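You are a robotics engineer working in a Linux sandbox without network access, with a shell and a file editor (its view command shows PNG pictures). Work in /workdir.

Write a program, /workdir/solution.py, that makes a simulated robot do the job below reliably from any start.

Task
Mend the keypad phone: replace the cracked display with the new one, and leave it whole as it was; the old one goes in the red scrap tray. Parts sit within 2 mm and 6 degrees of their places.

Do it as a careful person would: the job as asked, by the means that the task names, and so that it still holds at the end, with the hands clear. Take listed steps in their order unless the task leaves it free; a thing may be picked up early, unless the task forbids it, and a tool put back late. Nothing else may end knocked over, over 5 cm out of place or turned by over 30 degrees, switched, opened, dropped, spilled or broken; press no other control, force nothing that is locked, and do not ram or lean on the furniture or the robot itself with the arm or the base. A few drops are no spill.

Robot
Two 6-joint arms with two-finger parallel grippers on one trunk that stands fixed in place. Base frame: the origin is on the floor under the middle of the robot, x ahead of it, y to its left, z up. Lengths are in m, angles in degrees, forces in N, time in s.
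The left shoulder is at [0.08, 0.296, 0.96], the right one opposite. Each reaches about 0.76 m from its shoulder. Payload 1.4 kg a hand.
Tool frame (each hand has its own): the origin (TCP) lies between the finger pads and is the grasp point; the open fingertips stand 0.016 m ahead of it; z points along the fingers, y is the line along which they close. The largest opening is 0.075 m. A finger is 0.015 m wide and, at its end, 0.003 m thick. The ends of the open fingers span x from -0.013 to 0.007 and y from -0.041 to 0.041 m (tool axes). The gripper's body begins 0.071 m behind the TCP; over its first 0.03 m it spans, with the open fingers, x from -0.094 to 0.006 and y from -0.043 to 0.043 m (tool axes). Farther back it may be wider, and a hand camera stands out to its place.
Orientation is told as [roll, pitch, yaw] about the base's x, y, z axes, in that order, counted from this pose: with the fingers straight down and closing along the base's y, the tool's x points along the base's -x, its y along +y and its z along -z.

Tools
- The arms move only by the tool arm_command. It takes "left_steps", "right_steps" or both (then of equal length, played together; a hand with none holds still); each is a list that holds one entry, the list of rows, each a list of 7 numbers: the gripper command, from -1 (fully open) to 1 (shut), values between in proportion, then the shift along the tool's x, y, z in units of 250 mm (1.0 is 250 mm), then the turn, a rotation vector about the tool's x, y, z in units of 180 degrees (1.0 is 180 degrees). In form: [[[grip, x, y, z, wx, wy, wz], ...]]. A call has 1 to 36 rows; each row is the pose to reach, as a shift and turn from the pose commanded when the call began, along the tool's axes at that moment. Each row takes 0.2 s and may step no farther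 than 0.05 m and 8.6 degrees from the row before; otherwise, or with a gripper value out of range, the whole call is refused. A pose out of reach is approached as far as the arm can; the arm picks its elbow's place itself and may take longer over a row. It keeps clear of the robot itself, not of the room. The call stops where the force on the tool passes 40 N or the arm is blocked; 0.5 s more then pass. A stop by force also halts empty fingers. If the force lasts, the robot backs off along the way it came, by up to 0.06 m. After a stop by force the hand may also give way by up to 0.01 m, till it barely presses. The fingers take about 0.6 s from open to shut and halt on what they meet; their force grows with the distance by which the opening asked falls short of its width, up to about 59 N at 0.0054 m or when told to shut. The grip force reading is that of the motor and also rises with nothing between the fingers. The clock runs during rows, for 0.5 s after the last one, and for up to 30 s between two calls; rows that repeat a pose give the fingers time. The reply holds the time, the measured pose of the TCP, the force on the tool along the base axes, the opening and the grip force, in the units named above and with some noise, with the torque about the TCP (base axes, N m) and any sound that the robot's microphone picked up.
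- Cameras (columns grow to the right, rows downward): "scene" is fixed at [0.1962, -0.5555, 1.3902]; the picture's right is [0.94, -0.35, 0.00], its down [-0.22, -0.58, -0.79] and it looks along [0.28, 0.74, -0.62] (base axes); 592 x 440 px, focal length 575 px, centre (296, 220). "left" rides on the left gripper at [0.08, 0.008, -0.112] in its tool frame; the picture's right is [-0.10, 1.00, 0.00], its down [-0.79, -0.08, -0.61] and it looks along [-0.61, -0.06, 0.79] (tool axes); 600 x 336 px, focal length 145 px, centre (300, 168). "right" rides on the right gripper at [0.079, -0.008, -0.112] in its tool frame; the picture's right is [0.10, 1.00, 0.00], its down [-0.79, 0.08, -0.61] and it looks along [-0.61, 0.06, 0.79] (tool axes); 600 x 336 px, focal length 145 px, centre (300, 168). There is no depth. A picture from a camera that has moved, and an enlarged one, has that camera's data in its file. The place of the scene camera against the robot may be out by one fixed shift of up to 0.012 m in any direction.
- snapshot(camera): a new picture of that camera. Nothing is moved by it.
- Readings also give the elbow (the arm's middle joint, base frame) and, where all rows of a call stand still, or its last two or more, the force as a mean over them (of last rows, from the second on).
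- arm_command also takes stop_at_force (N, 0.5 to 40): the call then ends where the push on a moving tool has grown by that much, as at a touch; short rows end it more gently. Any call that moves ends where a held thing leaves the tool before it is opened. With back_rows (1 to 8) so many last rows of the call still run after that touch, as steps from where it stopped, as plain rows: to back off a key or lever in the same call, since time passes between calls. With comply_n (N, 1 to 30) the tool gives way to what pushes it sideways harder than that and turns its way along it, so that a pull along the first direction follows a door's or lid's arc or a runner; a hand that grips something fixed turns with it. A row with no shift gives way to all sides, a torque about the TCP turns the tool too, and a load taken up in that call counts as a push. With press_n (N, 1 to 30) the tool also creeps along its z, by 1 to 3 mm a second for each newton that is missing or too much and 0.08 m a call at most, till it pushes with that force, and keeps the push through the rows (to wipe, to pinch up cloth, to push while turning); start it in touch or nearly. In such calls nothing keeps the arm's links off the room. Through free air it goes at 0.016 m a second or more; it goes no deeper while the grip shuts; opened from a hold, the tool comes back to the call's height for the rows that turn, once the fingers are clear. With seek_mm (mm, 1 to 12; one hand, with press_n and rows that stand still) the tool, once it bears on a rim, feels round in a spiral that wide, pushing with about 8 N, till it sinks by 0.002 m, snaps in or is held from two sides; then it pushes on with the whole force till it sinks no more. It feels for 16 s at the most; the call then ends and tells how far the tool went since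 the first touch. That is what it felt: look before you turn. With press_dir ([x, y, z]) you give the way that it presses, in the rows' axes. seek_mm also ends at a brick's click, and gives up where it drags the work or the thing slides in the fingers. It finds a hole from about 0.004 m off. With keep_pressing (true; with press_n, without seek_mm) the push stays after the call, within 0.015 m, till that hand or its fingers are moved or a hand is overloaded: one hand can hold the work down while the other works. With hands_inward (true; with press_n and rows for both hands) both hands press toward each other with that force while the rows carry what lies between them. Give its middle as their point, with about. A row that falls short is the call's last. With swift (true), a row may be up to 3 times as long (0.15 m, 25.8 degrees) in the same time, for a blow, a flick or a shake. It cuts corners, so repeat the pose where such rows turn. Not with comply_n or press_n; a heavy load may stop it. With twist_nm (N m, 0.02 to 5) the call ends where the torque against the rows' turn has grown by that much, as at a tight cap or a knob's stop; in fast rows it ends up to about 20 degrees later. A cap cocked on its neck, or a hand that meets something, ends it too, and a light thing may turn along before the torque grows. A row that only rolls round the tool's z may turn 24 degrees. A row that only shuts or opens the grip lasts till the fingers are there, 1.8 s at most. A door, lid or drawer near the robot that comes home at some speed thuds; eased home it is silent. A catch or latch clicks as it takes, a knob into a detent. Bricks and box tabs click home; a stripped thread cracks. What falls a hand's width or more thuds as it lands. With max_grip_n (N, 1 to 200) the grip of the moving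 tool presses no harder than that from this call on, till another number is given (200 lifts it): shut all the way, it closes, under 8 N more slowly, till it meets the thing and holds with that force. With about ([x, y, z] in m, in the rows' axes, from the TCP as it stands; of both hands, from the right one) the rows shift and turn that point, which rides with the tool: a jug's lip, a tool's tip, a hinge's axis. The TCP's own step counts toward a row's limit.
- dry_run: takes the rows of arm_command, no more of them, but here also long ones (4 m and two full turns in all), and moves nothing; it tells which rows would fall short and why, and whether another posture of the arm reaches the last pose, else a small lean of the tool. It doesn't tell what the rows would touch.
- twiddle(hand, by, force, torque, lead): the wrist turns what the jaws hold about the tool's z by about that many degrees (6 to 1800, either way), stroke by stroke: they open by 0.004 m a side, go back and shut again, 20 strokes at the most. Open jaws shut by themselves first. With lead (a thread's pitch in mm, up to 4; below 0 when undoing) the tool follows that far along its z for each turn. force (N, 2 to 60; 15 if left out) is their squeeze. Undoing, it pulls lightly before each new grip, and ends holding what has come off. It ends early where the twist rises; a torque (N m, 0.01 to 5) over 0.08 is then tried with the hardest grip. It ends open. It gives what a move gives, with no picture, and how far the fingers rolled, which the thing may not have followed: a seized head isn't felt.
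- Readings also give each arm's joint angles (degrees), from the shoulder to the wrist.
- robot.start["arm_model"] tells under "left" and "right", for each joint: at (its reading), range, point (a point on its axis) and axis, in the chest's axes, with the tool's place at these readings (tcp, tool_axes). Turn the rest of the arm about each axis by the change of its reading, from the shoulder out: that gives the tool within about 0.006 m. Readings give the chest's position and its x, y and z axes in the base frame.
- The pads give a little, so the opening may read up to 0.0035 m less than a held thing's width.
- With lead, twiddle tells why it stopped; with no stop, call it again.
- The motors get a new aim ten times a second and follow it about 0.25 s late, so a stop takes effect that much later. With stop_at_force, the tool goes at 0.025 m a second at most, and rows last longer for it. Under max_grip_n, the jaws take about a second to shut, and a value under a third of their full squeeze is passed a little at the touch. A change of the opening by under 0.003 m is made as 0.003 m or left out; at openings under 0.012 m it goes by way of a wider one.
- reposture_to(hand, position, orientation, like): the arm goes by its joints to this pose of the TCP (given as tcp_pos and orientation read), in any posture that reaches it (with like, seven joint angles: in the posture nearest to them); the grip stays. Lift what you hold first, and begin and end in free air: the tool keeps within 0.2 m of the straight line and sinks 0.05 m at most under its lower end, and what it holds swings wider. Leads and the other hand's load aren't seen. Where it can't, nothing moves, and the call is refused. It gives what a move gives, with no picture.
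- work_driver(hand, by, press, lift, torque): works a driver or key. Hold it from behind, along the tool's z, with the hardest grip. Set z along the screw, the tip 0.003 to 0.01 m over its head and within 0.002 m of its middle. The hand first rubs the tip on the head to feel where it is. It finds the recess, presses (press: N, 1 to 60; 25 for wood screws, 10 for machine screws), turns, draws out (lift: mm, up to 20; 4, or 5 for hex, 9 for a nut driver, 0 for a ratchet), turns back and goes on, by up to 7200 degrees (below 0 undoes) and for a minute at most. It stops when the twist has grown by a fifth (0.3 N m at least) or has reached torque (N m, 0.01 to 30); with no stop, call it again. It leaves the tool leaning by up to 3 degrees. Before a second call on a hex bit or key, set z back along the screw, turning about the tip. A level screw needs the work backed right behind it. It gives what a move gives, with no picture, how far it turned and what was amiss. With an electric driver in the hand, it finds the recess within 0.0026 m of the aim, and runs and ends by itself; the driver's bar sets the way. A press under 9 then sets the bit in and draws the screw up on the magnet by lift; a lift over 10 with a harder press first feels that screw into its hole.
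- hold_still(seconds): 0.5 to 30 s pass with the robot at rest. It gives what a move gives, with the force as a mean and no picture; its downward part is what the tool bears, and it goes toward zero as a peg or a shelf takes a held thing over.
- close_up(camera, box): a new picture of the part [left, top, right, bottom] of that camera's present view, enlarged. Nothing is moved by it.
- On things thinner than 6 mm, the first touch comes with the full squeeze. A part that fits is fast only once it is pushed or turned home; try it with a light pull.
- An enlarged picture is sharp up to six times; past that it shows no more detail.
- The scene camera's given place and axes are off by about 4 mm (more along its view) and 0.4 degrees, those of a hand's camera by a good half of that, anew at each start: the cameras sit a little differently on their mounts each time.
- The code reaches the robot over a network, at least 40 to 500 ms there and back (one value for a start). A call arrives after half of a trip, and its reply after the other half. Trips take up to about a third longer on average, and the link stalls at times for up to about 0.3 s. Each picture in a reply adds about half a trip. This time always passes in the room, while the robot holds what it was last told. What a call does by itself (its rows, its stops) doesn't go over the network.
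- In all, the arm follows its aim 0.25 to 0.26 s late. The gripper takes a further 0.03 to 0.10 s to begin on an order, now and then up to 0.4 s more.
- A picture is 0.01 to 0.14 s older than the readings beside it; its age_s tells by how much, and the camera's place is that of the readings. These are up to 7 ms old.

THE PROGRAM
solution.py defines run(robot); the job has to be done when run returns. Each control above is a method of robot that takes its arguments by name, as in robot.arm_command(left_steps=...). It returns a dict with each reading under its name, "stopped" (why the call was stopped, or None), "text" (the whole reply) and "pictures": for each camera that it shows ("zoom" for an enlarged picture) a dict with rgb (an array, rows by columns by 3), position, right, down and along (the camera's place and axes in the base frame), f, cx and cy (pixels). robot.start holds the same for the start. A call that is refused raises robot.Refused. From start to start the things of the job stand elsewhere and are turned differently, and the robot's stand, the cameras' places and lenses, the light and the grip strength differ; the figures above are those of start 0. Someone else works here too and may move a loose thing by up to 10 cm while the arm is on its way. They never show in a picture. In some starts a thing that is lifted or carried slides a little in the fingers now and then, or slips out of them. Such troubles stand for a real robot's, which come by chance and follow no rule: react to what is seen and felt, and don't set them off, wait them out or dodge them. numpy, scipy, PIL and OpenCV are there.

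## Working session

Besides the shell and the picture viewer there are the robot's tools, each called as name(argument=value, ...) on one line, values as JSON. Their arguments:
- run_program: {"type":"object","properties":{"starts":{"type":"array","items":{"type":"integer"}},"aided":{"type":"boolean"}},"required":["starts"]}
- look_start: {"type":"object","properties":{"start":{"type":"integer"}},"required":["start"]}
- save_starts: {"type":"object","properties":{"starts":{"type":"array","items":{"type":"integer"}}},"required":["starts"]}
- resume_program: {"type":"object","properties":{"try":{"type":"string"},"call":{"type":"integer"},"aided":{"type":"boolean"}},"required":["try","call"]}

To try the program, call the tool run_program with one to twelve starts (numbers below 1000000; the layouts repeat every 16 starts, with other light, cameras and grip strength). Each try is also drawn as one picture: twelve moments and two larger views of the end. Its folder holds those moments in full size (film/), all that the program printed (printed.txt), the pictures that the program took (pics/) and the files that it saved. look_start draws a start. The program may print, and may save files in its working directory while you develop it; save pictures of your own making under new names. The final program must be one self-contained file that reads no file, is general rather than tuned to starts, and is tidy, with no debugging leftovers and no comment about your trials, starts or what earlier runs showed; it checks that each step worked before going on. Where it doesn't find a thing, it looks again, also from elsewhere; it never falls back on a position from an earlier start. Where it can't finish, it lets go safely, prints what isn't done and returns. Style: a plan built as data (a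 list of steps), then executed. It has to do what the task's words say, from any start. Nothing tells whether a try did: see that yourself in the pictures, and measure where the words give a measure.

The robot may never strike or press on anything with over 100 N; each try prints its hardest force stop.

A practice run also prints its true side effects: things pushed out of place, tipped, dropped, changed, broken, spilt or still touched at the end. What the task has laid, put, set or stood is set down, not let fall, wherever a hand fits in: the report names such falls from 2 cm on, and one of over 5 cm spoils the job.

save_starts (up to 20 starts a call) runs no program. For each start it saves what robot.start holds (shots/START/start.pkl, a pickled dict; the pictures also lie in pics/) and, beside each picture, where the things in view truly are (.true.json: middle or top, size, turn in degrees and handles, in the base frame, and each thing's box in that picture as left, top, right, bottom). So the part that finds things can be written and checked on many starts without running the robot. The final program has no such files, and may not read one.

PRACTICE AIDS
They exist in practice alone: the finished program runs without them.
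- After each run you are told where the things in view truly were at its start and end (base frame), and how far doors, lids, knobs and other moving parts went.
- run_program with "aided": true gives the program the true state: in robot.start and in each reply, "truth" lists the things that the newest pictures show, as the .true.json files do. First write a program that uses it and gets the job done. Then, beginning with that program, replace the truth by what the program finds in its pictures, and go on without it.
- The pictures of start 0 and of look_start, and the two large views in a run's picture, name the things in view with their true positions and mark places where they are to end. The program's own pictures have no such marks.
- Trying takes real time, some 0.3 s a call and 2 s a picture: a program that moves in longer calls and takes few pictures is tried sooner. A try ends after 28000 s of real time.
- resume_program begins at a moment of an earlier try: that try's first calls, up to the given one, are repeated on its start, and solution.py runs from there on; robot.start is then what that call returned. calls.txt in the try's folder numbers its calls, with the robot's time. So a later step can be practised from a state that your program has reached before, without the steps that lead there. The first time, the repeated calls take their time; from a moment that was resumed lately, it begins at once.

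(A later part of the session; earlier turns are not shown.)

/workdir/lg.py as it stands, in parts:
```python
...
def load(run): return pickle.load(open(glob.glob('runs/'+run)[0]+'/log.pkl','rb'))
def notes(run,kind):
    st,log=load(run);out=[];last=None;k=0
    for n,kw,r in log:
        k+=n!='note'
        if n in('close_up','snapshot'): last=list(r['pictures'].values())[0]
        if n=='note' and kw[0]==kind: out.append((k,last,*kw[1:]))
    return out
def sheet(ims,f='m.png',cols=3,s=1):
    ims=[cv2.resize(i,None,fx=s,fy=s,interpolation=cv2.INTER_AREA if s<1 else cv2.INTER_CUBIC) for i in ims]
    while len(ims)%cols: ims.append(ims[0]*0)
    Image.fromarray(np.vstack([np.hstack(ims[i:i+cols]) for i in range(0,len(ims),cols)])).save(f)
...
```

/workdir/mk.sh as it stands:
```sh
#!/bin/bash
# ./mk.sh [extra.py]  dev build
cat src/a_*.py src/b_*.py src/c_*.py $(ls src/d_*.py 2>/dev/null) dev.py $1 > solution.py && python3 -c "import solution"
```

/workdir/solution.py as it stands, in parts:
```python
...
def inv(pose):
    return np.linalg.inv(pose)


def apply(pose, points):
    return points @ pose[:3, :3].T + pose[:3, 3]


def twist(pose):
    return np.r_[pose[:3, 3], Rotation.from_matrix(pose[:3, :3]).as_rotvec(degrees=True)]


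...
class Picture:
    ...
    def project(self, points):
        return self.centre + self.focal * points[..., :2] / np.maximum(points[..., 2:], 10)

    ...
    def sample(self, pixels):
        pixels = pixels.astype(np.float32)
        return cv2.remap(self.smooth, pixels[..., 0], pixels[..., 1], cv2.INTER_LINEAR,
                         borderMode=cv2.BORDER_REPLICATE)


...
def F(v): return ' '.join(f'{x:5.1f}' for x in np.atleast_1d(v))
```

```bash
cd /workdir && cat src/d_job.py; cat dev.py lg.py t_search.py
```

```text
# ---------------------------------------------------------------- the workbench

TABLE_HEIGHTS = (740, 700, 780)     # where the table top is looked for, in the base frame
CLEAR = 52                          # above this height nothing on the bench is in the way


class Thing:
    """A thing on the bench. Its origin is in the middle of its underside.

    seat: its place in the phone; hold: how far above its underside the fingertips take it;
    rim: how far above the seat it meets the phone; snaps: whether it is a push fit;
    rests: the heights at which it may lie; twofold: whether it looks the same turned round.
    """

    def __init__(self, name, solids, seat=None, width=0, hold=0, rim=0, squeeze=30,
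                 snaps=False, rests=(0,), twofold=False):
        self.name, self.solids, self.corners = name, solids, corners(solids)
        self.seat = self.pose = None if seat is None else frame(seat)
        self.width, self.hold, self.rim, self.squeeze = width, hold, rim, squeeze
        self.snaps, self.rests, self.twofold = snaps, rests, twofold
        self.opening = min(WIDE_OPEN, width + 18)

    @property
    def seated(self):
        return self.seat is not None and self.pose is self.seat

    def footprint(self, pose):
        """The box of the table that it and the fingers round it take up."""
        x, y = np.abs(self.corners[:, :2]).max(0)
        if self.width:
            x, y = max(x, 20), self.opening / 2 + 6
        points = apply(pose, np.array([[s * x, t * y, 0] for s in BOTH for t in BOTH]))
        return np.array([points[:, 0].min(), points[:, 0].max(), points[:, 1].min(), points[:, 1].max()])


def make_things():
    guard = dict(width=58, hold=4, rim=11, snaps=True, twofold=True)
    display = dict(seat=(-24, 0, 29), width=33, rim=2, squeeze=20, twofold=True)
    things = [
        Thing('jig', jig_model(), (0, 0, 0)),
        Thing('body', body_model(), (0, 0, 20.6)),
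        Thing('cracked display', display_model(), hold=2.8, **display),
        Thing('new display', display_model(), hold=2.3, rests=(13, 0, 3), **display),
        Thing('retainer', retainer_model(), (-24, 0, 29), width=39, hold=2.3, rim=5, snaps=True),
        Thing('keypad', keypad_model(), (25, 0, 30.6), width=34, hold=4, rim=2, squeeze=20),
        Thing('cover', cover_model(), (0, 0, 29), width=52, hold=2.5, rim=4, snaps=True),
        Thing('top guard', guard_model(), (-53, 0, 26.3), **guard),
        Thing('bottom guard', guard_model(), (53, 0, 26.3), **guard),
        Thing('tray', tray_model(), twofold=True),
        Thing('board', board_model(), twofold=True)]
    things = {thing.name: thing for thing in things}
    things['new display'].pose = None
    return things


def overlap(a, b, margin):
    return a[0] < b[1] + margin and b[0] < a[1] + margin and a[2] < b[3] + margin and b[2] < a[3] + margin


class Bench:
    """What is known of the things on the table, and the skills that change it."""

    def __init__(self, robot):
        self.robot = robot
        self.arms = [Arm(robot, 'left'), Arm(robot, 'right')]
        self.things = make_things()
        self.held = None            # the thing in the working hand
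        self.grasp = None           # its pose in the tool frame
        self.bare = None            # a map of the free table top
        self.spots = {}             # the place kept on the table for each part

    # ---- looking

    def scene(self, *without):
        """Everything else that the working camera may see."""
        arm, view = self.arm, self.arm.view()
        scene = [(TABLE, view), (finger_model(arm.width), inv(arm.eye))]
        for thing in self.things.values():
            if thing.pose is not None and thing not in without:
                pose = inv(arm.eye) @ self.grasp if thing is self.held else view @ thing.pose
                scene.append((thing.solids, pose))
        return scene

    def assembly(self, *things):
        return [solid.moved(thing.seat) for thing in things for solid in thing.solids]

    def calibrate(self):
        """Find the camera's place on the hand from the open fingers."""
        arm = self.arm
        picture = arm.look(apply(arm.tool(), np.array([[7, -45, 18], [7, 45, 18], [0, 0, -15]])), (5, 5))
        backdrop = [([Solid(centred(5000, 5000), 1000, 1001, 'table', edges='')], np.eye(4))]
        fit = Fit(picture, finger_model(arm.width), inv(arm.eye), backdrop, (3, 3, 3, .1, .1, .1),
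                  reaches=(24, 24, 16, 12, 8, 5, 3, 2))
        self.robot.note('fit', 'fingers', fit, inv(arm.eye))  #dev
        print('  eye', F(twist(inv(fit.pose))), round(fit.quality, 2))  #dev
        if fit.quality > .6:
            arm.eye = inv(fit.pose)
        return fit.quality > .6

    def see_jig(self, picture, span=0):
        """Correct the working arm by the jig and the phone's body. Tells if they were seen."""
        things = [self.things['jig'], self.things['body']]
        if span:
            things = [thing for thing in self.things.values() if thing.seated]
        solids, others, guess = self.assembly(*things), self.scene(*things), self.arm.view()
        if span:
            guess = align(picture, solids, guess, others, span, 6)
            fit = Fit(picture, solids, guess, others, (20, 20, 20, 5, 5, 5), (12, 12, 8, 8, 5, 3, 2, 2))
        else:
            fit = Fit(picture, solids, guess, others, (3, 3, 3, 1.5, 1.5, 1.5))
        self.robot.note('fit', 'jig', fit, self.arm.view())  #dev
        self.quality = fit.quality  #dev
        seen = fit.quality > .55 and fit.count > 60
        if seen:
            self.arm.correct(fit, np.eye(4))
        return seen or (not span and self.see_jig(picture, 15))

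    def see_loose(self, thing, guess, span, turn):
        """Look for a thing near a guessed pose. If it is there, note where."""
        arm = self.arm
        margin = np.array([[s * span, t * span, 0] for s in BOTH for t in BOTH])
        picture = arm.look(apply(guess, (thing.corners + margin[:, None]).reshape(-1, 3)))
        others = self.scene(thing)
        pose = align(picture, thing.solids, arm.view() @ guess, others, span, turn)
        fit = Fit(picture, thing.solids, pose, others, (5, 5, 4, 1.5, 1.5, 5), (12, 8, 5, 3, 2, 2))
        self.robot.note('fit', 'loose ' + thing.name, fit, arm.view() @ guess)  #dev
        found = inv(arm.view()) @ fit.pose
        self.quality = fit.quality  #dev
        if fit.quality < .6 or fit.count < 40 or found[2, 2] < .99 or abs(gap(guess, found)[2]) > 8:
            print('    not seen', thing.name, round(fit.quality, 2), fit.count, F(gap(guess, found)))  #dev
            return False
        thing.pose = arm.correct(fit, flat(*found[:2, 3], guess[2, 3], heading(found)), loose=True)
        return True

    def see_held(self, picture):
        """Follow the held thing in the fingers."""
        arm, thing = self.arm, self.held
        guess, others = inv(arm.eye) @ self.grasp, self.scene(thing)
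        fit = Fit(picture, thing.solids, guess, others, (1.5, .4, 1.5, .4, 2, .4))
        self.robot.note('fit', 'held ' + thing.name, fit, guess)  #dev
        self.hquality = fit.quality  #dev
        if fit.quality > .45:
            self.grasp = arm.eye @ fit.pose
        thing.pose = arm.tool() @ self.grasp
        return fit.quality > .45

    def watch_seat(self, thing):
        """One look at a part's seat, for the arm's true place and for what it holds."""
        picture = self.arm.look(apply(thing.seat, thing.corners), (2.6, 3.2))
        if not self.see_jig(picture):
            print('    jig not seen', round(self.quality, 2))  #dev
        if self.held and not self.see_held(picture):
            print('    held not seen', round(self.hquality, 2))  #dev
        return picture

    def gaze_at(self, point, distance, aside=0):
        """Bring the camera to look at a point from the arm's side of it."""
        arm = self.arm
        out = point[:2] - apply(arm.base(), arm.chain.points[0])[:2]
        turn = np.degrees(np.arctan2(out[1], out[0])) + aside
        for tilt in range(0, 50, 5):
            pose = hand_pose((0, 0, 0), turn, tilt)
            ray = frame(turn=(0, 0, turn))[:3, :3] @ [np.sin(np.radians(tilt + 15)), 0, -np.cos(np.radians(tilt + 15))]
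            pose[:3, 3] += point - distance * ray - (pose @ arm.eye)[:3, 3]
            angles = arm.angles_for(pose)
            if angles is not None and angles[2] > 50:
                self.travel(pose, WIDE_OPEN)
                return True
        return False

    def snapshot(self):
        return Picture(self.robot.snapshot(camera=self.arm.side)['pictures'][self.arm.side])

    def find_jig(self):
        """Search the table for the phone, and move the frame of both arms to its jig."""
        arm = self.arm
        phone = self.assembly(*[thing for thing in self.things.values() if thing.seated])
        for x, y in ((430, 100), (480, -80), (480, 280), (330, 100)):
            if not self.gaze_at(np.array([x, y, TABLE_HEIGHTS[0]]), 340):
                continue
            picture, start = self.snapshot(), copy.deepcopy((arm.state, arm.doubt))
            for height in TABLE_HEIGHTS:
                for pose in sightings(picture, arm.view(), phone, height, (200, 700, y - 300, y + 300),
                                      range(0, 360, 15), count=3, grain=3):
                    arm.state[12:16] = np.r_[inv(pose)[:3, 3], heading(inv(pose))]
                    arm.doubt[12:16, 12:16] = np.diag([100, 100, 10, 10]) ** 2
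                    if self.see_jig(arm.look(1.2 * corners(phone)), 20) and self.quality > .7:
                        return
                    arm.state, arm.doubt = copy.deepcopy(start)
        raise Trouble('the phone was not found')

    def take_bearings(self):
        """Calibrate the working arm's camera and place by a look at the jig."""
        calibrated = self.arm.calibrated
        for aside in (0, 30, -30):
            if self.gaze_at(np.array([0, -40 * (aside != 0), 30]), 230, aside):
                calibrated = self.arm.calibrated = calibrated or self.calibrate()
                picture = self.arm.look(1.2 * self.things['jig'].corners)
                if self.see_jig(picture, 30) and self.see_jig(picture) and calibrated:
                    return
        raise Trouble('the hand camera could not make out the jig')

    def search(self, thing, around, radius):
        """Look for a loose thing round a point, from several sides if need be."""
        before, thing.pose = thing.pose, None
        ahead = 0 if before is None else heading(before)
        box = np.repeat(around[:2], 2) + radius * np.array([-1, 1, -1, 1])
        twins = [other.pose for other in self.things.values()
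                 if other.pose is not None and other.width == thing.width > 0]
        for aside, distance in ((0, 300), (40, 260), (-40, 260), (0, 380)):
            if not self.gaze_at(np.r_[around[:2], 0], distance, aside):
                continue
            self.see_jig(self.arm.look(self.things['jig'].corners))
            picture = self.arm.look(np.array([[x, y, 0] for x in box[:2] for y in box[2:]]), (1, 3))
            yaws = ahead + (np.arange(-80, 91, 10) if thing.twofold else np.arange(-170, 181, 10))
            for rest in thing.rests:
                for pose in sightings(picture, self.arm.view(), thing.solids, rest, box, yaws, 3):
                    if all(np.linalg.norm(gap(pose, twin)[:2]) > 12 for twin in twins):
                        if self.see_loose(thing, pose, 10, 10):
                            print('  found', thing.name, F(twist(thing.pose)), round(self.quality, 2))  #dev
                            return
        thing.pose = before
        raise Trouble('the %s was not found' % thing.name)

    def map_table(self):
        """Note which of the table round the jig is bare."""
        self.gaze_at(np.array([0, -50, 0]), 360)
        self.see_jig(self.arm.look(self.things['jig'].corners))
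        picture = self.snapshot()
        image, points, pixels = from_above(picture, self.arm.view(), (-330, 330, -260, 60), 0, 3)
        seen = picture.holds(pixels)
        near = seen & (np.abs(points[..., 0]) < 200) & (points[..., 1] > -150)
        off = np.abs(image - np.median(image[near], axis=0))
        alike = seen & (off[..., 0] < .7) & (np.hypot(off[..., 1], off[..., 2]) < .14)
        alike = cv2.morphologyEx(alike.astype(np.uint8), cv2.MORPH_OPEN, np.ones((3, 3)))
        labels = cv2.connectedComponents(alike, connectivity=4)[1]
        main = np.bincount(labels[near & (labels > 0)]).argmax()
        self.blocked = points[labels != main][:, :2]
        self.robot.note('map', labels == main, points)  #dev

    # ---- planning

    def grasps(self, thing):
        """The ways to hold a part: (arm, tool pose in the part's frame, cost)."""
        for tilt in sorted(range(-30, 31, 5), key=abs):
            lean = np.radians(tilt)
            depth = thing.corners[:, 2].max() - thing.hold
            tips = np.array([np.tan(lean) * depth / 2, 0, thing.hold + 5.5 * abs(np.sin(lean))])
            for arm in self.arms:
                for turn in (0, 180):
                    cost = abs(tilt) * (.5 if depth > 8 else 1) + 3 * (arm is not self.arm)
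                    yield arm, flat(0, 0, 0, turn) @ hand_pose(tips, 0, tilt), cost

    def strain(self, arm, tool):
        """How ill an arm takes a pose and the way up from it; infinite if it cannot."""
        postures = [arm.angles_for(raised(tool, height)) for height in (-8, 60)]
        if any(angles is None or abs(angles[5]) > 110 or angles[2] < 42 for angles in postures):
            return np.inf
        return .4 * max(0, 62 - min(angles[2] for angles in postures))

    def best_grasp(self, thing, *poses):
        """The easiest way to hold a part at all of these poses: (cost, arm, tool pose)."""
        best = (np.inf, None, None)
        for arm, tool, cost in self.grasps(thing):
            for pose in poses:
                if cost < best[0]:
                    cost += self.strain(arm, pose @ tool)
            if cost < best[0]:
                best = (cost, arm, tool)
        return best

    def free_spots(self, thing, near):
        """Level poses on the bare table with room for a part and the fingers, nearest first."""
        taken = [other.footprint(other.pose) for other in self.things.values()
                 if other is not thing and other.pose is not None]
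        taken += [self.things[name].footprint(spot) for name, spot in self.spots.items()
                  if name != thing.name]
        points = [(x, y) for x in range(-270, 271, 10) for y in range(-190, 1, 10)]
        for x, y in sorted(points, key=lambda point: np.linalg.norm(point - near[:2])):
            box = thing.footprint(flat(x, y, 0))
            inside = (self.blocked > box[::2]) & (self.blocked < box[1::2])
            if not any(overlap(box, other, 8) for other in taken) and inside.all(1).sum() < 3:
                yield flat(x, y, 0)

    def keep_spot(self, thing, start, goal=None):
        """Choose a spot for a part, easy to reach from its start and, if given, from its goal."""
        _, arm, tool = self.best_grasp(thing, start)
        near = start[:3, 3] if goal is None else (start[:3, 3] + goal[:3, 3]) / 2
        best = (np.inf, None)
        for spot in self.free_spots(thing, near):
            cost = np.linalg.norm(spot[:2, 3] - near[:2]) / 25
            if cost < best[0]:
                cost += self.strain(arm, spot @ tool)
            if cost < best[0] and goal is not None:
                cost += self.best_grasp(thing, spot, goal)[0]
            if cost < best[0]:
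                best = (cost, spot)
        if best[1] is None:
            raise Trouble('there is no room to put the %s down' % thing.name)
        self.spots[thing.name] = best[1]
        print('  spot', thing.name, arm.side, F(best[1][:2, 3]), F(best[0]))  #dev
        return best[1]

    # ---- moving

    def travel(self, goal, opening=None):
        """Go to a pose, clear of everything on the bench."""
        arm = self.arm
        points = np.array([TIPS[:3, 3]]) if self.held is None else apply(self.grasp, self.held.corners)

        def cleared(pose):
            return raised(pose, max(0, CLEAR - apply(pose, points)[:, 2].min()))

        here = arm.tool()
        way = [cleared(here), cleared(goal), goal]
        for pose, last, pace in zip(way, [here] + way, (15, 30, 15)):
            if np.abs(gap(last, pose)).max() > 3:
                self.checked(arm.move(pose, pace))
            if opening is not None:
                arm.opening = opening

    def checked(self, stopped):
        if self.held is not None and self.arm.width < self.held.width - 4.5:
            thing, self.held = self.held, None
            raise Trouble('the %s slipped out of the fingers' % thing.name)
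        if stopped:
            raise Trouble('the arm was stopped')

    def rest(self, arm):
        """Take an arm out of the way, to its own side."""
        if (arm.tool() @ TIPS)[2, 3] < CLEAR + 20:
            arm.move(raised(arm.tool(), 40))
        shoulder = arm.chain.points[0]
        arm.move(arm.base() @ hand_pose((270, shoulder[1] * 1.2, 930)))

    def use(self, arm):
        if arm is not self.arm:
            self.rest(self.arm)
            if not arm.calibrated:
                arm.state[12:16] = self.arm.state[12:16]
            self.arm = arm
            self.take_bearings()

    def locate(self, thing):
        """Check on a part before it is gripped."""
        if thing.seated:
            self.watch_seat(thing)
        elif not self.see_loose(thing, thing.pose, 8, 5):
            raise Trouble('the %s is not where it was' % thing.name)

    def pick(self, thing, tool):
        """Grip a part and lift it."""
        arm = self.arm
        self.travel(raised(thing.pose @ tool, 45), thing.opening)
        self.locate(thing)
        self.checked(arm.move(raised(thing.pose @ tool, 14), 10))
        self.locate(thing)
        for attempt in range(12):
            self.checked(arm.move(thing.pose @ tool, 3))
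            arm.relax()
            self.locate(thing)
            miss = gap(thing.pose @ tool @ TIPS, arm.tool() @ TIPS)
            print('     at', F(miss), round(self.quality, 2))  #dev
            if np.abs(miss[:2]).max() < 2 and abs(miss[2]) < .8 and np.abs(miss[3:]).max() < 2:
                break
        arm.grip(0, rows=7, max_grip_n=thing.squeeze)
        if not -3.5 < arm.width - thing.width < 1.2:
            arm.grip(thing.opening)
            raise Trouble('the fingers missed the %s' % thing.name)
        seated = thing.seated
        miss = gap(thing.pose @ tool, arm.tool())
        self.held, self.grasp = thing, inv(tool) @ frame(-(inv(thing.pose)[:3, :3] @ miss[:3]) * [1, 0, 1])
        print('   grip', F(arm.width), F(miss))  #dev
        aim, height, arm.sounds = arm.aim, arm.tool()[2, 3], ''
        forces = []  #dev
        for lift in range(6, 85, 5):
            self.checked(arm.send([raised(aim, lift)] * 2))
            forces.append(arm.force[2])  #dev
            if arm.tool()[2, 3] > height + 4:
                break
        print('   pull', F(min(forces)), lift, arm.sounds)  #dev
        self.travel(raised(thing.pose @ tool, CLEAR - thing.pose[2, 3]))
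        self.inspect_held()
        if seated:
            self.watch_seat(self.things['body'])
            if self.quality < .7: print('   BODY?', round(self.quality, 2))  #dev

    def inspect_held(self):
        """A close look at the held thing alone."""
        before = self.grasp  #dev
        picture = self.arm.look(apply(self.arm.tool() @ self.grasp, self.held.corners), (3, 6))
        seen = self.see_held(picture)
        print('   held', F(twist(inv(before) @ self.grasp)), round(self.hquality, 2))  #dev
        return seen

    def let_go(self):
        arm, thing = self.arm, self.held
        arm.relax()
        thing.pose, self.held = arm.tool() @ self.grasp, None
        arm.grip(thing.opening)
        self.checked(arm.move(raised(arm.tool(), 25), 6))

    def set_down(self, place):
        """Lower the held thing till it bears on what is under it, and let it go."""
        arm, thing = self.arm, self.held
        self.travel(raised(place @ inv(self.grasp), CLEAR - place[2, 3]))
        self.inspect_held()
        goal = place @ inv(self.grasp)
        self.checked(arm.move(raised(goal, 12), 10))
        self.checked(arm.move(raised(goal, -2), 3))
        for _ in range(6):
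            height = arm.tool()[2, 3]
            self.checked(arm.send([raised(arm.aim, -2), raised(arm.aim, -4)]))
            if height - arm.tool()[2, 3] < 1:
                break
        print('   down', _, F(gap(goal, arm.tool())), F(arm.force))  #dev
        self.let_go()
        thing.pose = flat(*thing.pose[:2, 3], place[2, 3], heading(thing.pose))
        if not self.see_loose(thing, thing.pose, 8, 5):
            raise Trouble('the %s did not stay where it was put' % thing.name)

    def insert(self):
        """Put the held part into its seat."""
        arm, thing = self.arm, self.held
        self.travel(raised(thing.seat @ inv(self.grasp), CLEAR - thing.seat[2, 3] + 3))
        self.watch_seat(thing)
        for attempt in range(5):
            self.checked(arm.move(raised(thing.seat @ inv(self.grasp), thing.rim + 10), 6))
            self.watch_seat(thing)
            for _ in range(6):
                self.checked(arm.move(raised(thing.seat @ inv(self.grasp), thing.rim + 2), 3))
                self.watch_seat(thing)
                miss = gap(thing.seat, thing.pose)
                print('     hover', F(miss), round(self.quality, 2), round(self.hquality, 2))  #dev
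                if np.abs(miss[:2]).max() < 1 and np.abs(miss[3:]).max() < 1:
                    break
            arm.sounds, before = '', self.grasp
            down = (arm.aim[:3, :3].T @ [0, 0, -1]).tolist()
            t0 = self.robot.last['clock']  #dev
            if not arm.send([arm.aim] * 3, press_n=25 if thing.snaps else 6, press_dir=down, seek_mm=3):
                arm.settle()
            self.watch_seat(thing)
            miss = gap(thing.seat, thing.pose)
            print('   pressed', F(miss), arm.sounds, 'slip', F(twist(inv(before) @ self.grasp)), F(self.robot.last['clock'] - t0))  #dev
            if arm.sounds or (not thing.snaps and np.abs(miss[:3]).max() < 1):
                break
        self.let_go()
        thing.pose = thing.seat
        picture = self.watch_seat(thing)
        fit = Fit(picture, thing.solids, arm.view() @ thing.seat, self.scene(thing), (2, 2, 2, 2, 2, 2))
        self.robot.note('fit', 'seated ' + thing.name, fit, arm.view() @ thing.seat)  #dev
        print('   seated', F(gap(thing.seat, inv(arm.view()) @ fit.pose)), round(fit.quality, 2))  #dev

    def carry(self, thing, goal):
        """Take a part to a pose; if no arm reaches both ends, by way of a spot on the table."""
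        if self.best_grasp(thing, thing.pose, goal)[0] > 20:
            self.carry(thing, self.keep_spot(thing, thing.pose, goal))
        cost, arm, tool = self.best_grasp(thing, thing.pose, goal)
        print('  carry', thing.name, arm.side, F(twist(tool @ DOWN)[3:]), F(cost))  #dev
        self.use(arm)
        self.pick(thing, tool)
        if goal is thing.seat:
            self.insert()
            self.spots.pop(thing.name, None)
        else:
            self.set_down(goal)

    # ---- the steps of the plan

    def survey(self):
        self.rest(self.arms[1])
        self.find_jig()
        self.take_bearings()
        self.arms[1].state[12:16] = self.arm.state[12:16]
        self.search(self.things['new display'], np.array([-170, -40]), 150)
        self.search(self.things['tray'], np.array([280, 0]), 150)
        self.map_table()
        for name in ('cover', 'bottom guard', 'keypad', 'top guard', 'retainer'):
            self.keep_spot(self.things[name], self.things[name].seat)

    def take_off(self, name):
        self.carry(self.things[name], self.spots[name])

    def scrap(self, name):
        tray = self.things['tray']
        self.carry(self.things[name], raised(tray.pose, 4))

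    def put_on(self, name):
        self.carry(self.things[name], self.things[name].seat)

    def finish(self):
        self.rest(self.arm)


PLAN = [
    ('survey',),
    ('take_off', 'top guard'),
    ('take_off', 'bottom guard'),
    ('take_off', 'cover'),
    ('take_off', 'keypad'),
    ('take_off', 'retainer'),
    ('scrap', 'cracked display'),
    ('put_on', 'new display'),
    ('put_on', 'retainer'),
    ('put_on', 'keypad'),
    ('put_on', 'cover'),
    ('put_on', 'top guard'),
    ('put_on', 'bottom guard'),
    ('finish',),
]


def run(robot):
    robot = Log(robot)  #dev
    bench = Bench(robot)
    try:
        for action, *names in PLAN:
            print(action, *names, robot.n, robot.last['clock'], round(time.process_time()))  #dev
            getattr(bench, action)(*names)
    finally:
        robot.save()  #dev
import pickle, time
np.set_printoptions(suppress=True, linewidth=200, precision=2)
class Log:
    def __init__(s, robot): s.r = robot; s.start = robot.start; s.log = []; s.Refused = robot.Refused; s.last = robot.start; s.n = 0
    def __getattr__(s, n):
        f = getattr(s.r, n)
        def g(**kw):
            r = f(**kw); s.log.append((n, kw, r)); s.n += 1
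            if 'clock' in r: s.last = r
            return r
        return g
    def note(s, *x): s.log.append(('note', x, None))
    def save(s): pickle.dump((s.start, s.log), open('log.pkl', 'wb'))
def F(v): return ' '.join(f'{x:5.1f}' for x in np.atleast_1d(v))
import pickle,sys,glob,numpy as np,cv2
from PIL import Image
np.set_printoptions(suppress=True,linewidth=200,precision=2)
def load(run): return pickle.load(open(glob.glob('runs/'+run)[0]+'/log.pkl','rb'))
def notes(run,kind):
    st,log=load(run);out=[];last=None;k=0
    for n,kw,r in log:
        k+=n!='note'
        if n in('close_up','snapshot'): last=list(r['pictures'].values())[0]
        if n=='note' and kw[0]==kind: out.append((k,last,*kw[1:]))
    return out
def sheet(ims,f='m.png',cols=3,s=1):
    ims=[cv2.resize(i,None,fx=s,fy=s,interpolation=cv2.INTER_AREA if s<1 else cv2.INTER_CUBIC) for i in ims]
    while len(ims)%cols: ims.append(ims[0]*0)
    Image.fromarray(np.vstack([np.hstack(ims[i:i+cols]) for i in range(0,len(ims),cols)])).save(f)
if __name__=='__main__':
    st,log=load(sys.argv[1]);a,b=int(sys.argv[2]),int(sys.argv[3]);i=0
    for n,kw,r in log:
        if n=='note': continue
        i+=1
        if a<=i<=b and 'clock' in r:
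            s='left' if 'left_steps' in kw or kw.get('hand')=='left' else 'right'
            print(i,n[:4],s[0],len(kw.get(s+'_steps',[[]])[0]),*[f'{k}={v}' for k,v in kw.items() if k.endswith(('_n','mm','force'))],'|',r[s+'_tcp_pos'],r[s+'_orientation'],r[s+'_force'],r[s+'_grip_width'],r.get('heard',''),(r['stopped'] or '')[:80])
from solution import *
from lg import *
import time
class Rb:
    def note(s,*a): pass
T=make_things();phone=[s.moved(t.seat) for t in T.values() if t.seated for s in t.solids]
for run in sorted(glob.glob('runs/024*')):
    run=run[5:];st,log=load(run);N=notes(run,'shot');pic=Picture(N[0][1]);view=N[0][2]
    tr={t['name']:t['centre'] for t in st['truth'] if 'centre' in t}
    print(run,tr['keypad phone body'],tr['new display'],tr['red scrap tray']);t0=time.time()
    sightings(pic,view,phone,740,(200,700,-200,400),range(0,360,15),count=2,grain=3);t1=time.time()
    sightings(pic,view,T['new display'].solids,753,(200,650,0,450),range(0,180,10),count=2)
    sightings(pic,view,T['tray'].solids,740,(200,700,-450,0),range(0,180,10),count=1)
print(t1-t0,time.time()-t1)
```

```bash
cd /workdir && sed -i 's/view=N\[0\]\[2\]/view=N[0][3]/' t_search.py && ./mk.sh && python3 t_search.py
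```

```text
024_start16 [0.5, 0.135, 0.766] [0.478, 0.289, 0.755] [0.52, -0.165, 0.751]
     sighting 0.45 [425. 271.] -30
     sighting 0.45 [473. 142.] -90
     sighting 0.37 [401. 277.] 120
     sighting 0.36 [431. 292.] 60
     sighting 0.35 [413. 253.] -135
     sighting 0.32 [455. 154.] -165
     sighting 0.59 [653.  85.] 20
     sighting 0.55 [267. 339.] 70
     sighting 0.51 [455. 255.] 170
     sighting 0.51 [509. 223.] 0
     sighting 0.47 [429. 313.] 150
     sighting 0.82 [ 502. -132.] 100
024_start17 [0.4, 0.085, 0.766] [0.291, 0.145, 0.755] [0.42, -0.215, 0.751]
     sighting 0.52 [416.  55.] -90
     sighting 0.43 [290. 118.] -45
     sighting 0.38 [278. 136.] 135
     sighting 0.52 [461.  81.] 90
     sighting 0.52 [415.  81.] 80
     sighting 0.51 [449. 129.] 170
     sighting 0.51 [605.  29.] 80
     sighting 0.5 [621.  57.] 70
     sighting 0.47 [325.  89.] 20
     sighting 0.45 [415.  51.] 130
     sighting 0.56 [ 482. -358.] 170
024_start20 [0.5, 0.035, 0.766] [0.509, 0.215, 0.755] [0.52, -0.265, 0.751]
     sighting 0.55 [482.  31.] -90
     sighting 0.47 [473. 199.] 45
     sighting 0.47 [455.  34.] -105
     sighting 0.42 [458. 184.] -135
     sighting 0.37 [452. 217.] 120
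     sighting 0.5 [491.  51.] 80
     sighting 0.49 [493. 175.] 150
     sighting 0.48 [493. 237.] 40
     sighting 0.48 [531.  49.] 90
     sighting 0.47 [487.  31.] 110
     sighting 0.77 [ 476. -244.] 80
024_start21 [0.45, -0.015, 0.766] [0.389, 0.213, 0.755] [0.47, -0.315, 0.751]
     sighting 0.55 [440.  -2.] -90
     sighting 0.48 [359. 208.] -45
     sighting 0.41 [338. 214.] 135
     sighting 0.35 [356. 229.] 105
     sighting 0.56 [589.  13.] 170
     sighting 0.52 [351. 241.] 70
     sighting 0.51 [441.  15.] 80
     sighting 0.5 [389. 187.] 10
     sighting 0.48 [349. 195.] 100
     sighting 0.79 [ 462. -270.] 100
024_start24 [0.45, 0.085, 0.766] [0.344, 0.187, 0.755] [0.47, -0.215, 0.751]
     sighting 0.61 [443.  94.] -90
     sighting 0.48 [323. 178.] -60
     sighting 0.39 [422.  94.] -90
     sighting 0.39 [314. 199.] -45
     sighting 0.37 [302. 166.] -135
     sighting 0.6 [589. 139.] 20
     sighting 0.54 [619. 141.] 90
     sighting 0.5 [457. 169.] 10
     sighting 0.49 [443.  97.] 110
     sighting 0.48 [307. 207.] 40
     sighting 0.76 [ 480. -192.] 100
024_start25 [0.4, 0.035, 0.766] [0.38, 0.249, 0.755] [0.42, -0.265, 0.751]
     sighting 0.65 [392.  28.] -90
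     sighting 0.53 [371.  31.] -105
     sighting 0.51 [368. 226.] -45
     sighting 0.41 [347. 235.] 135
     sighting 0.41 [344. 214.] -135
     sighting 0.52 [391.  51.] 80
     sighting 0.5 [431.  49.] 90
     sighting 0.49 [389.  27.] 110
     sighting 0.49 [425.  99.] 80
     sighting 0.46 [351. 253.] 70
     sighting 0.44 [371. 209.] 140
     sighting 0.66 [ 394. -290.] 170
     sighting 0.64 [ 396. -270.] 70
024_start27 [0.45, 0.035, 0.766] [0.344, 0.187, 0.755] [0.47, -0.265, 0.751]
     sighting 0.46 [338. 163.] -45
     sighting 0.44 [467.  13.] -90
     sighting 0.43 [437.  16.] -105
     sighting 0.4 [434.  -8.] -150
     sighting 0.38 [317. 169.] 150
     sighting 0.34 [335. 184.] 105
     sighting 0.52 [471.  31.] 80
     sighting 0.51 [323. 191.] 70
     sighting 0.5 [369. 137.] 20
     sighting 0.49 [519.  37.] 0
     sighting 0.49 [653.  47.] 60
     sighting 0.48 [323. 143.] 100
     sighting 0.61 [ 534. -392.] 10
     sighting 0.54 [ 556. -384.] 80
024_start28 [0.55, 0.135, 0.766] [0.538, 0.374, 0.755] [0.57, -0.165, 0.751]
     sighting 0.47 [485. 340.] 75
     sighting 0.46 [518. 139.] -90
     sighting 0.4 [461. 337.] 120
     sighting 0.39 [473. 319.] -120
     sighting 0.63 [633.  67.] 10
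     sighting 0.56 [491. 383.] 70
     sighting 0.83 [ 520. -130.] 80
024_start29 [0.45, -0.065, 0.766] [0.406, 0.118, 0.755] [0.47, -0.365, 0.751]
     sighting 0.47 [401. 103.] -45
     sighting 0.42 [ 452. -104.] -135
     sighting 0.41 [ 488. -107.] -15
     sighting 0.37 [404. 124.] 60
     sighting 0.35 [479. -86.] 0
     sighting 0.51 [567. 229.] 20
     sighting 0.5 [395. 127.] 70
     sighting 0.5 [393.  77.] 100
     sighting 0.47 [445. 131.] 160
     sighting 0.49 [ 522. -404.] 10
024_start31 [0.45, -0.015, 0.766] [0.344, 0.105, 0.755] [0.47, -0.315, 0.751]
     sighting 0.51 [464. -32.] -90
     sighting 0.48 [341.  97.] -45
     sighting 0.43 [443. -29.] 75
     sighting 0.41 [323. 112.] 135
     sighting 0.39 [350. 115.] 45
     sighting 0.5 [555. 229.] 20
     sighting 0.46 [341. 127.] 40
     sighting 0.45 [467.  -9.] 0
     sighting 0.42 [499.  31.] 170
     sighting 0.41 [351.  61.] 150
     sighting 0.4 [319.  79.] 120
     sighting 0.65 [ 504. -384.] 10
0.542654275894165 0.8374972343444824
```

```bash
cd /workdir && cat x1.py; cat > t2.py <<'E'
from solution import *
from lg import *
ims=[];tops=[]
for run in sorted(glob.glob('runs/024*'))[:6]:
    run=run[5:];st,log=load(run);N=notes(run,'shot');pic=Picture(N[0][1]);view=N[0][3]
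    print([n[2] for n in N], F(twist(inv(view))), F(twist(pic.pose)))
    ims.append(pic.rgb)
    x,y=np.meshgrid(np.arange(200,700,1.),np.arange(-450,450,1.))
    px=pic.project(apply(view,np.dstack([x,y,np.full(x.shape,750.)])))
    tops.append(np.rot90(pic.sample(px).astype(np.uint8).transpose(1,0,2),2))
sheet(ims,'m.png',2,1.3);sheet(tops,'m2.png',2,.9)
E
python3 t2.py
```

```text
def run(robot):
    robot=Log(robot);L=Arm(robot,'left');R=Arm(robot,'right')
    R.move(hand_pose((290,-300,900)))
    for a,p,turn,tilt in((L,(340,130,900),0,20),(L,(350,230,890),-90,0),(R,(370,-230,890),0,15)):
        G=hand_pose(p,turn,tilt);a.move(G);print(F(gap(G,a.tool())))
        robot.snapshot(camera=a.side);robot.note('shot',a.side,a.view(),a.eye)
        a.look(apply(a.tool(),np.array([[7,-45,18],[7,45,18],[0,0,-15.]])),(5,5));robot.note('shot','fingers',a.view(),a.eye)
    robot.save()
['left', 'fingers', 'left', 'fingers', 'right', 'fingers'] 222.9 137.2 994.8  97.6  87.1  49.3 222.5 137.0 994.3  97.7  86.9  49.3
['left', 'fingers', 'left', 'fingers', 'right', 'fingers'] 222.3 137.0 995.4  96.7  86.5  49.7 221.8 136.6 995.2  96.8  86.3  49.6
['left', 'fingers', 'left', 'fingers', 'right', 'fingers'] 224.4 136.7 994.5  97.4  87.1  49.5 224.1 136.3 994.2  97.5  86.9  49.4
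['left', 'fingers', 'left', 'fingers', 'right', 'fingers'] 223.0 136.3 995.5  96.8  87.3  49.6 222.9 137.0 995.4  96.8  87.3  49.7
['left', 'fingers', 'left', 'fingers', 'right', 'fingers'] 225.0 138.3 995.4  97.0  86.8  49.5 224.1 137.9 994.8  97.1  86.7  49.4
['left', 'fingers', 'left', 'fingers', 'right', 'fingers'] 223.7 137.9 995.4  96.8  86.8  49.7 223.1 137.7 995.0  97.0  86.6  49.5
```

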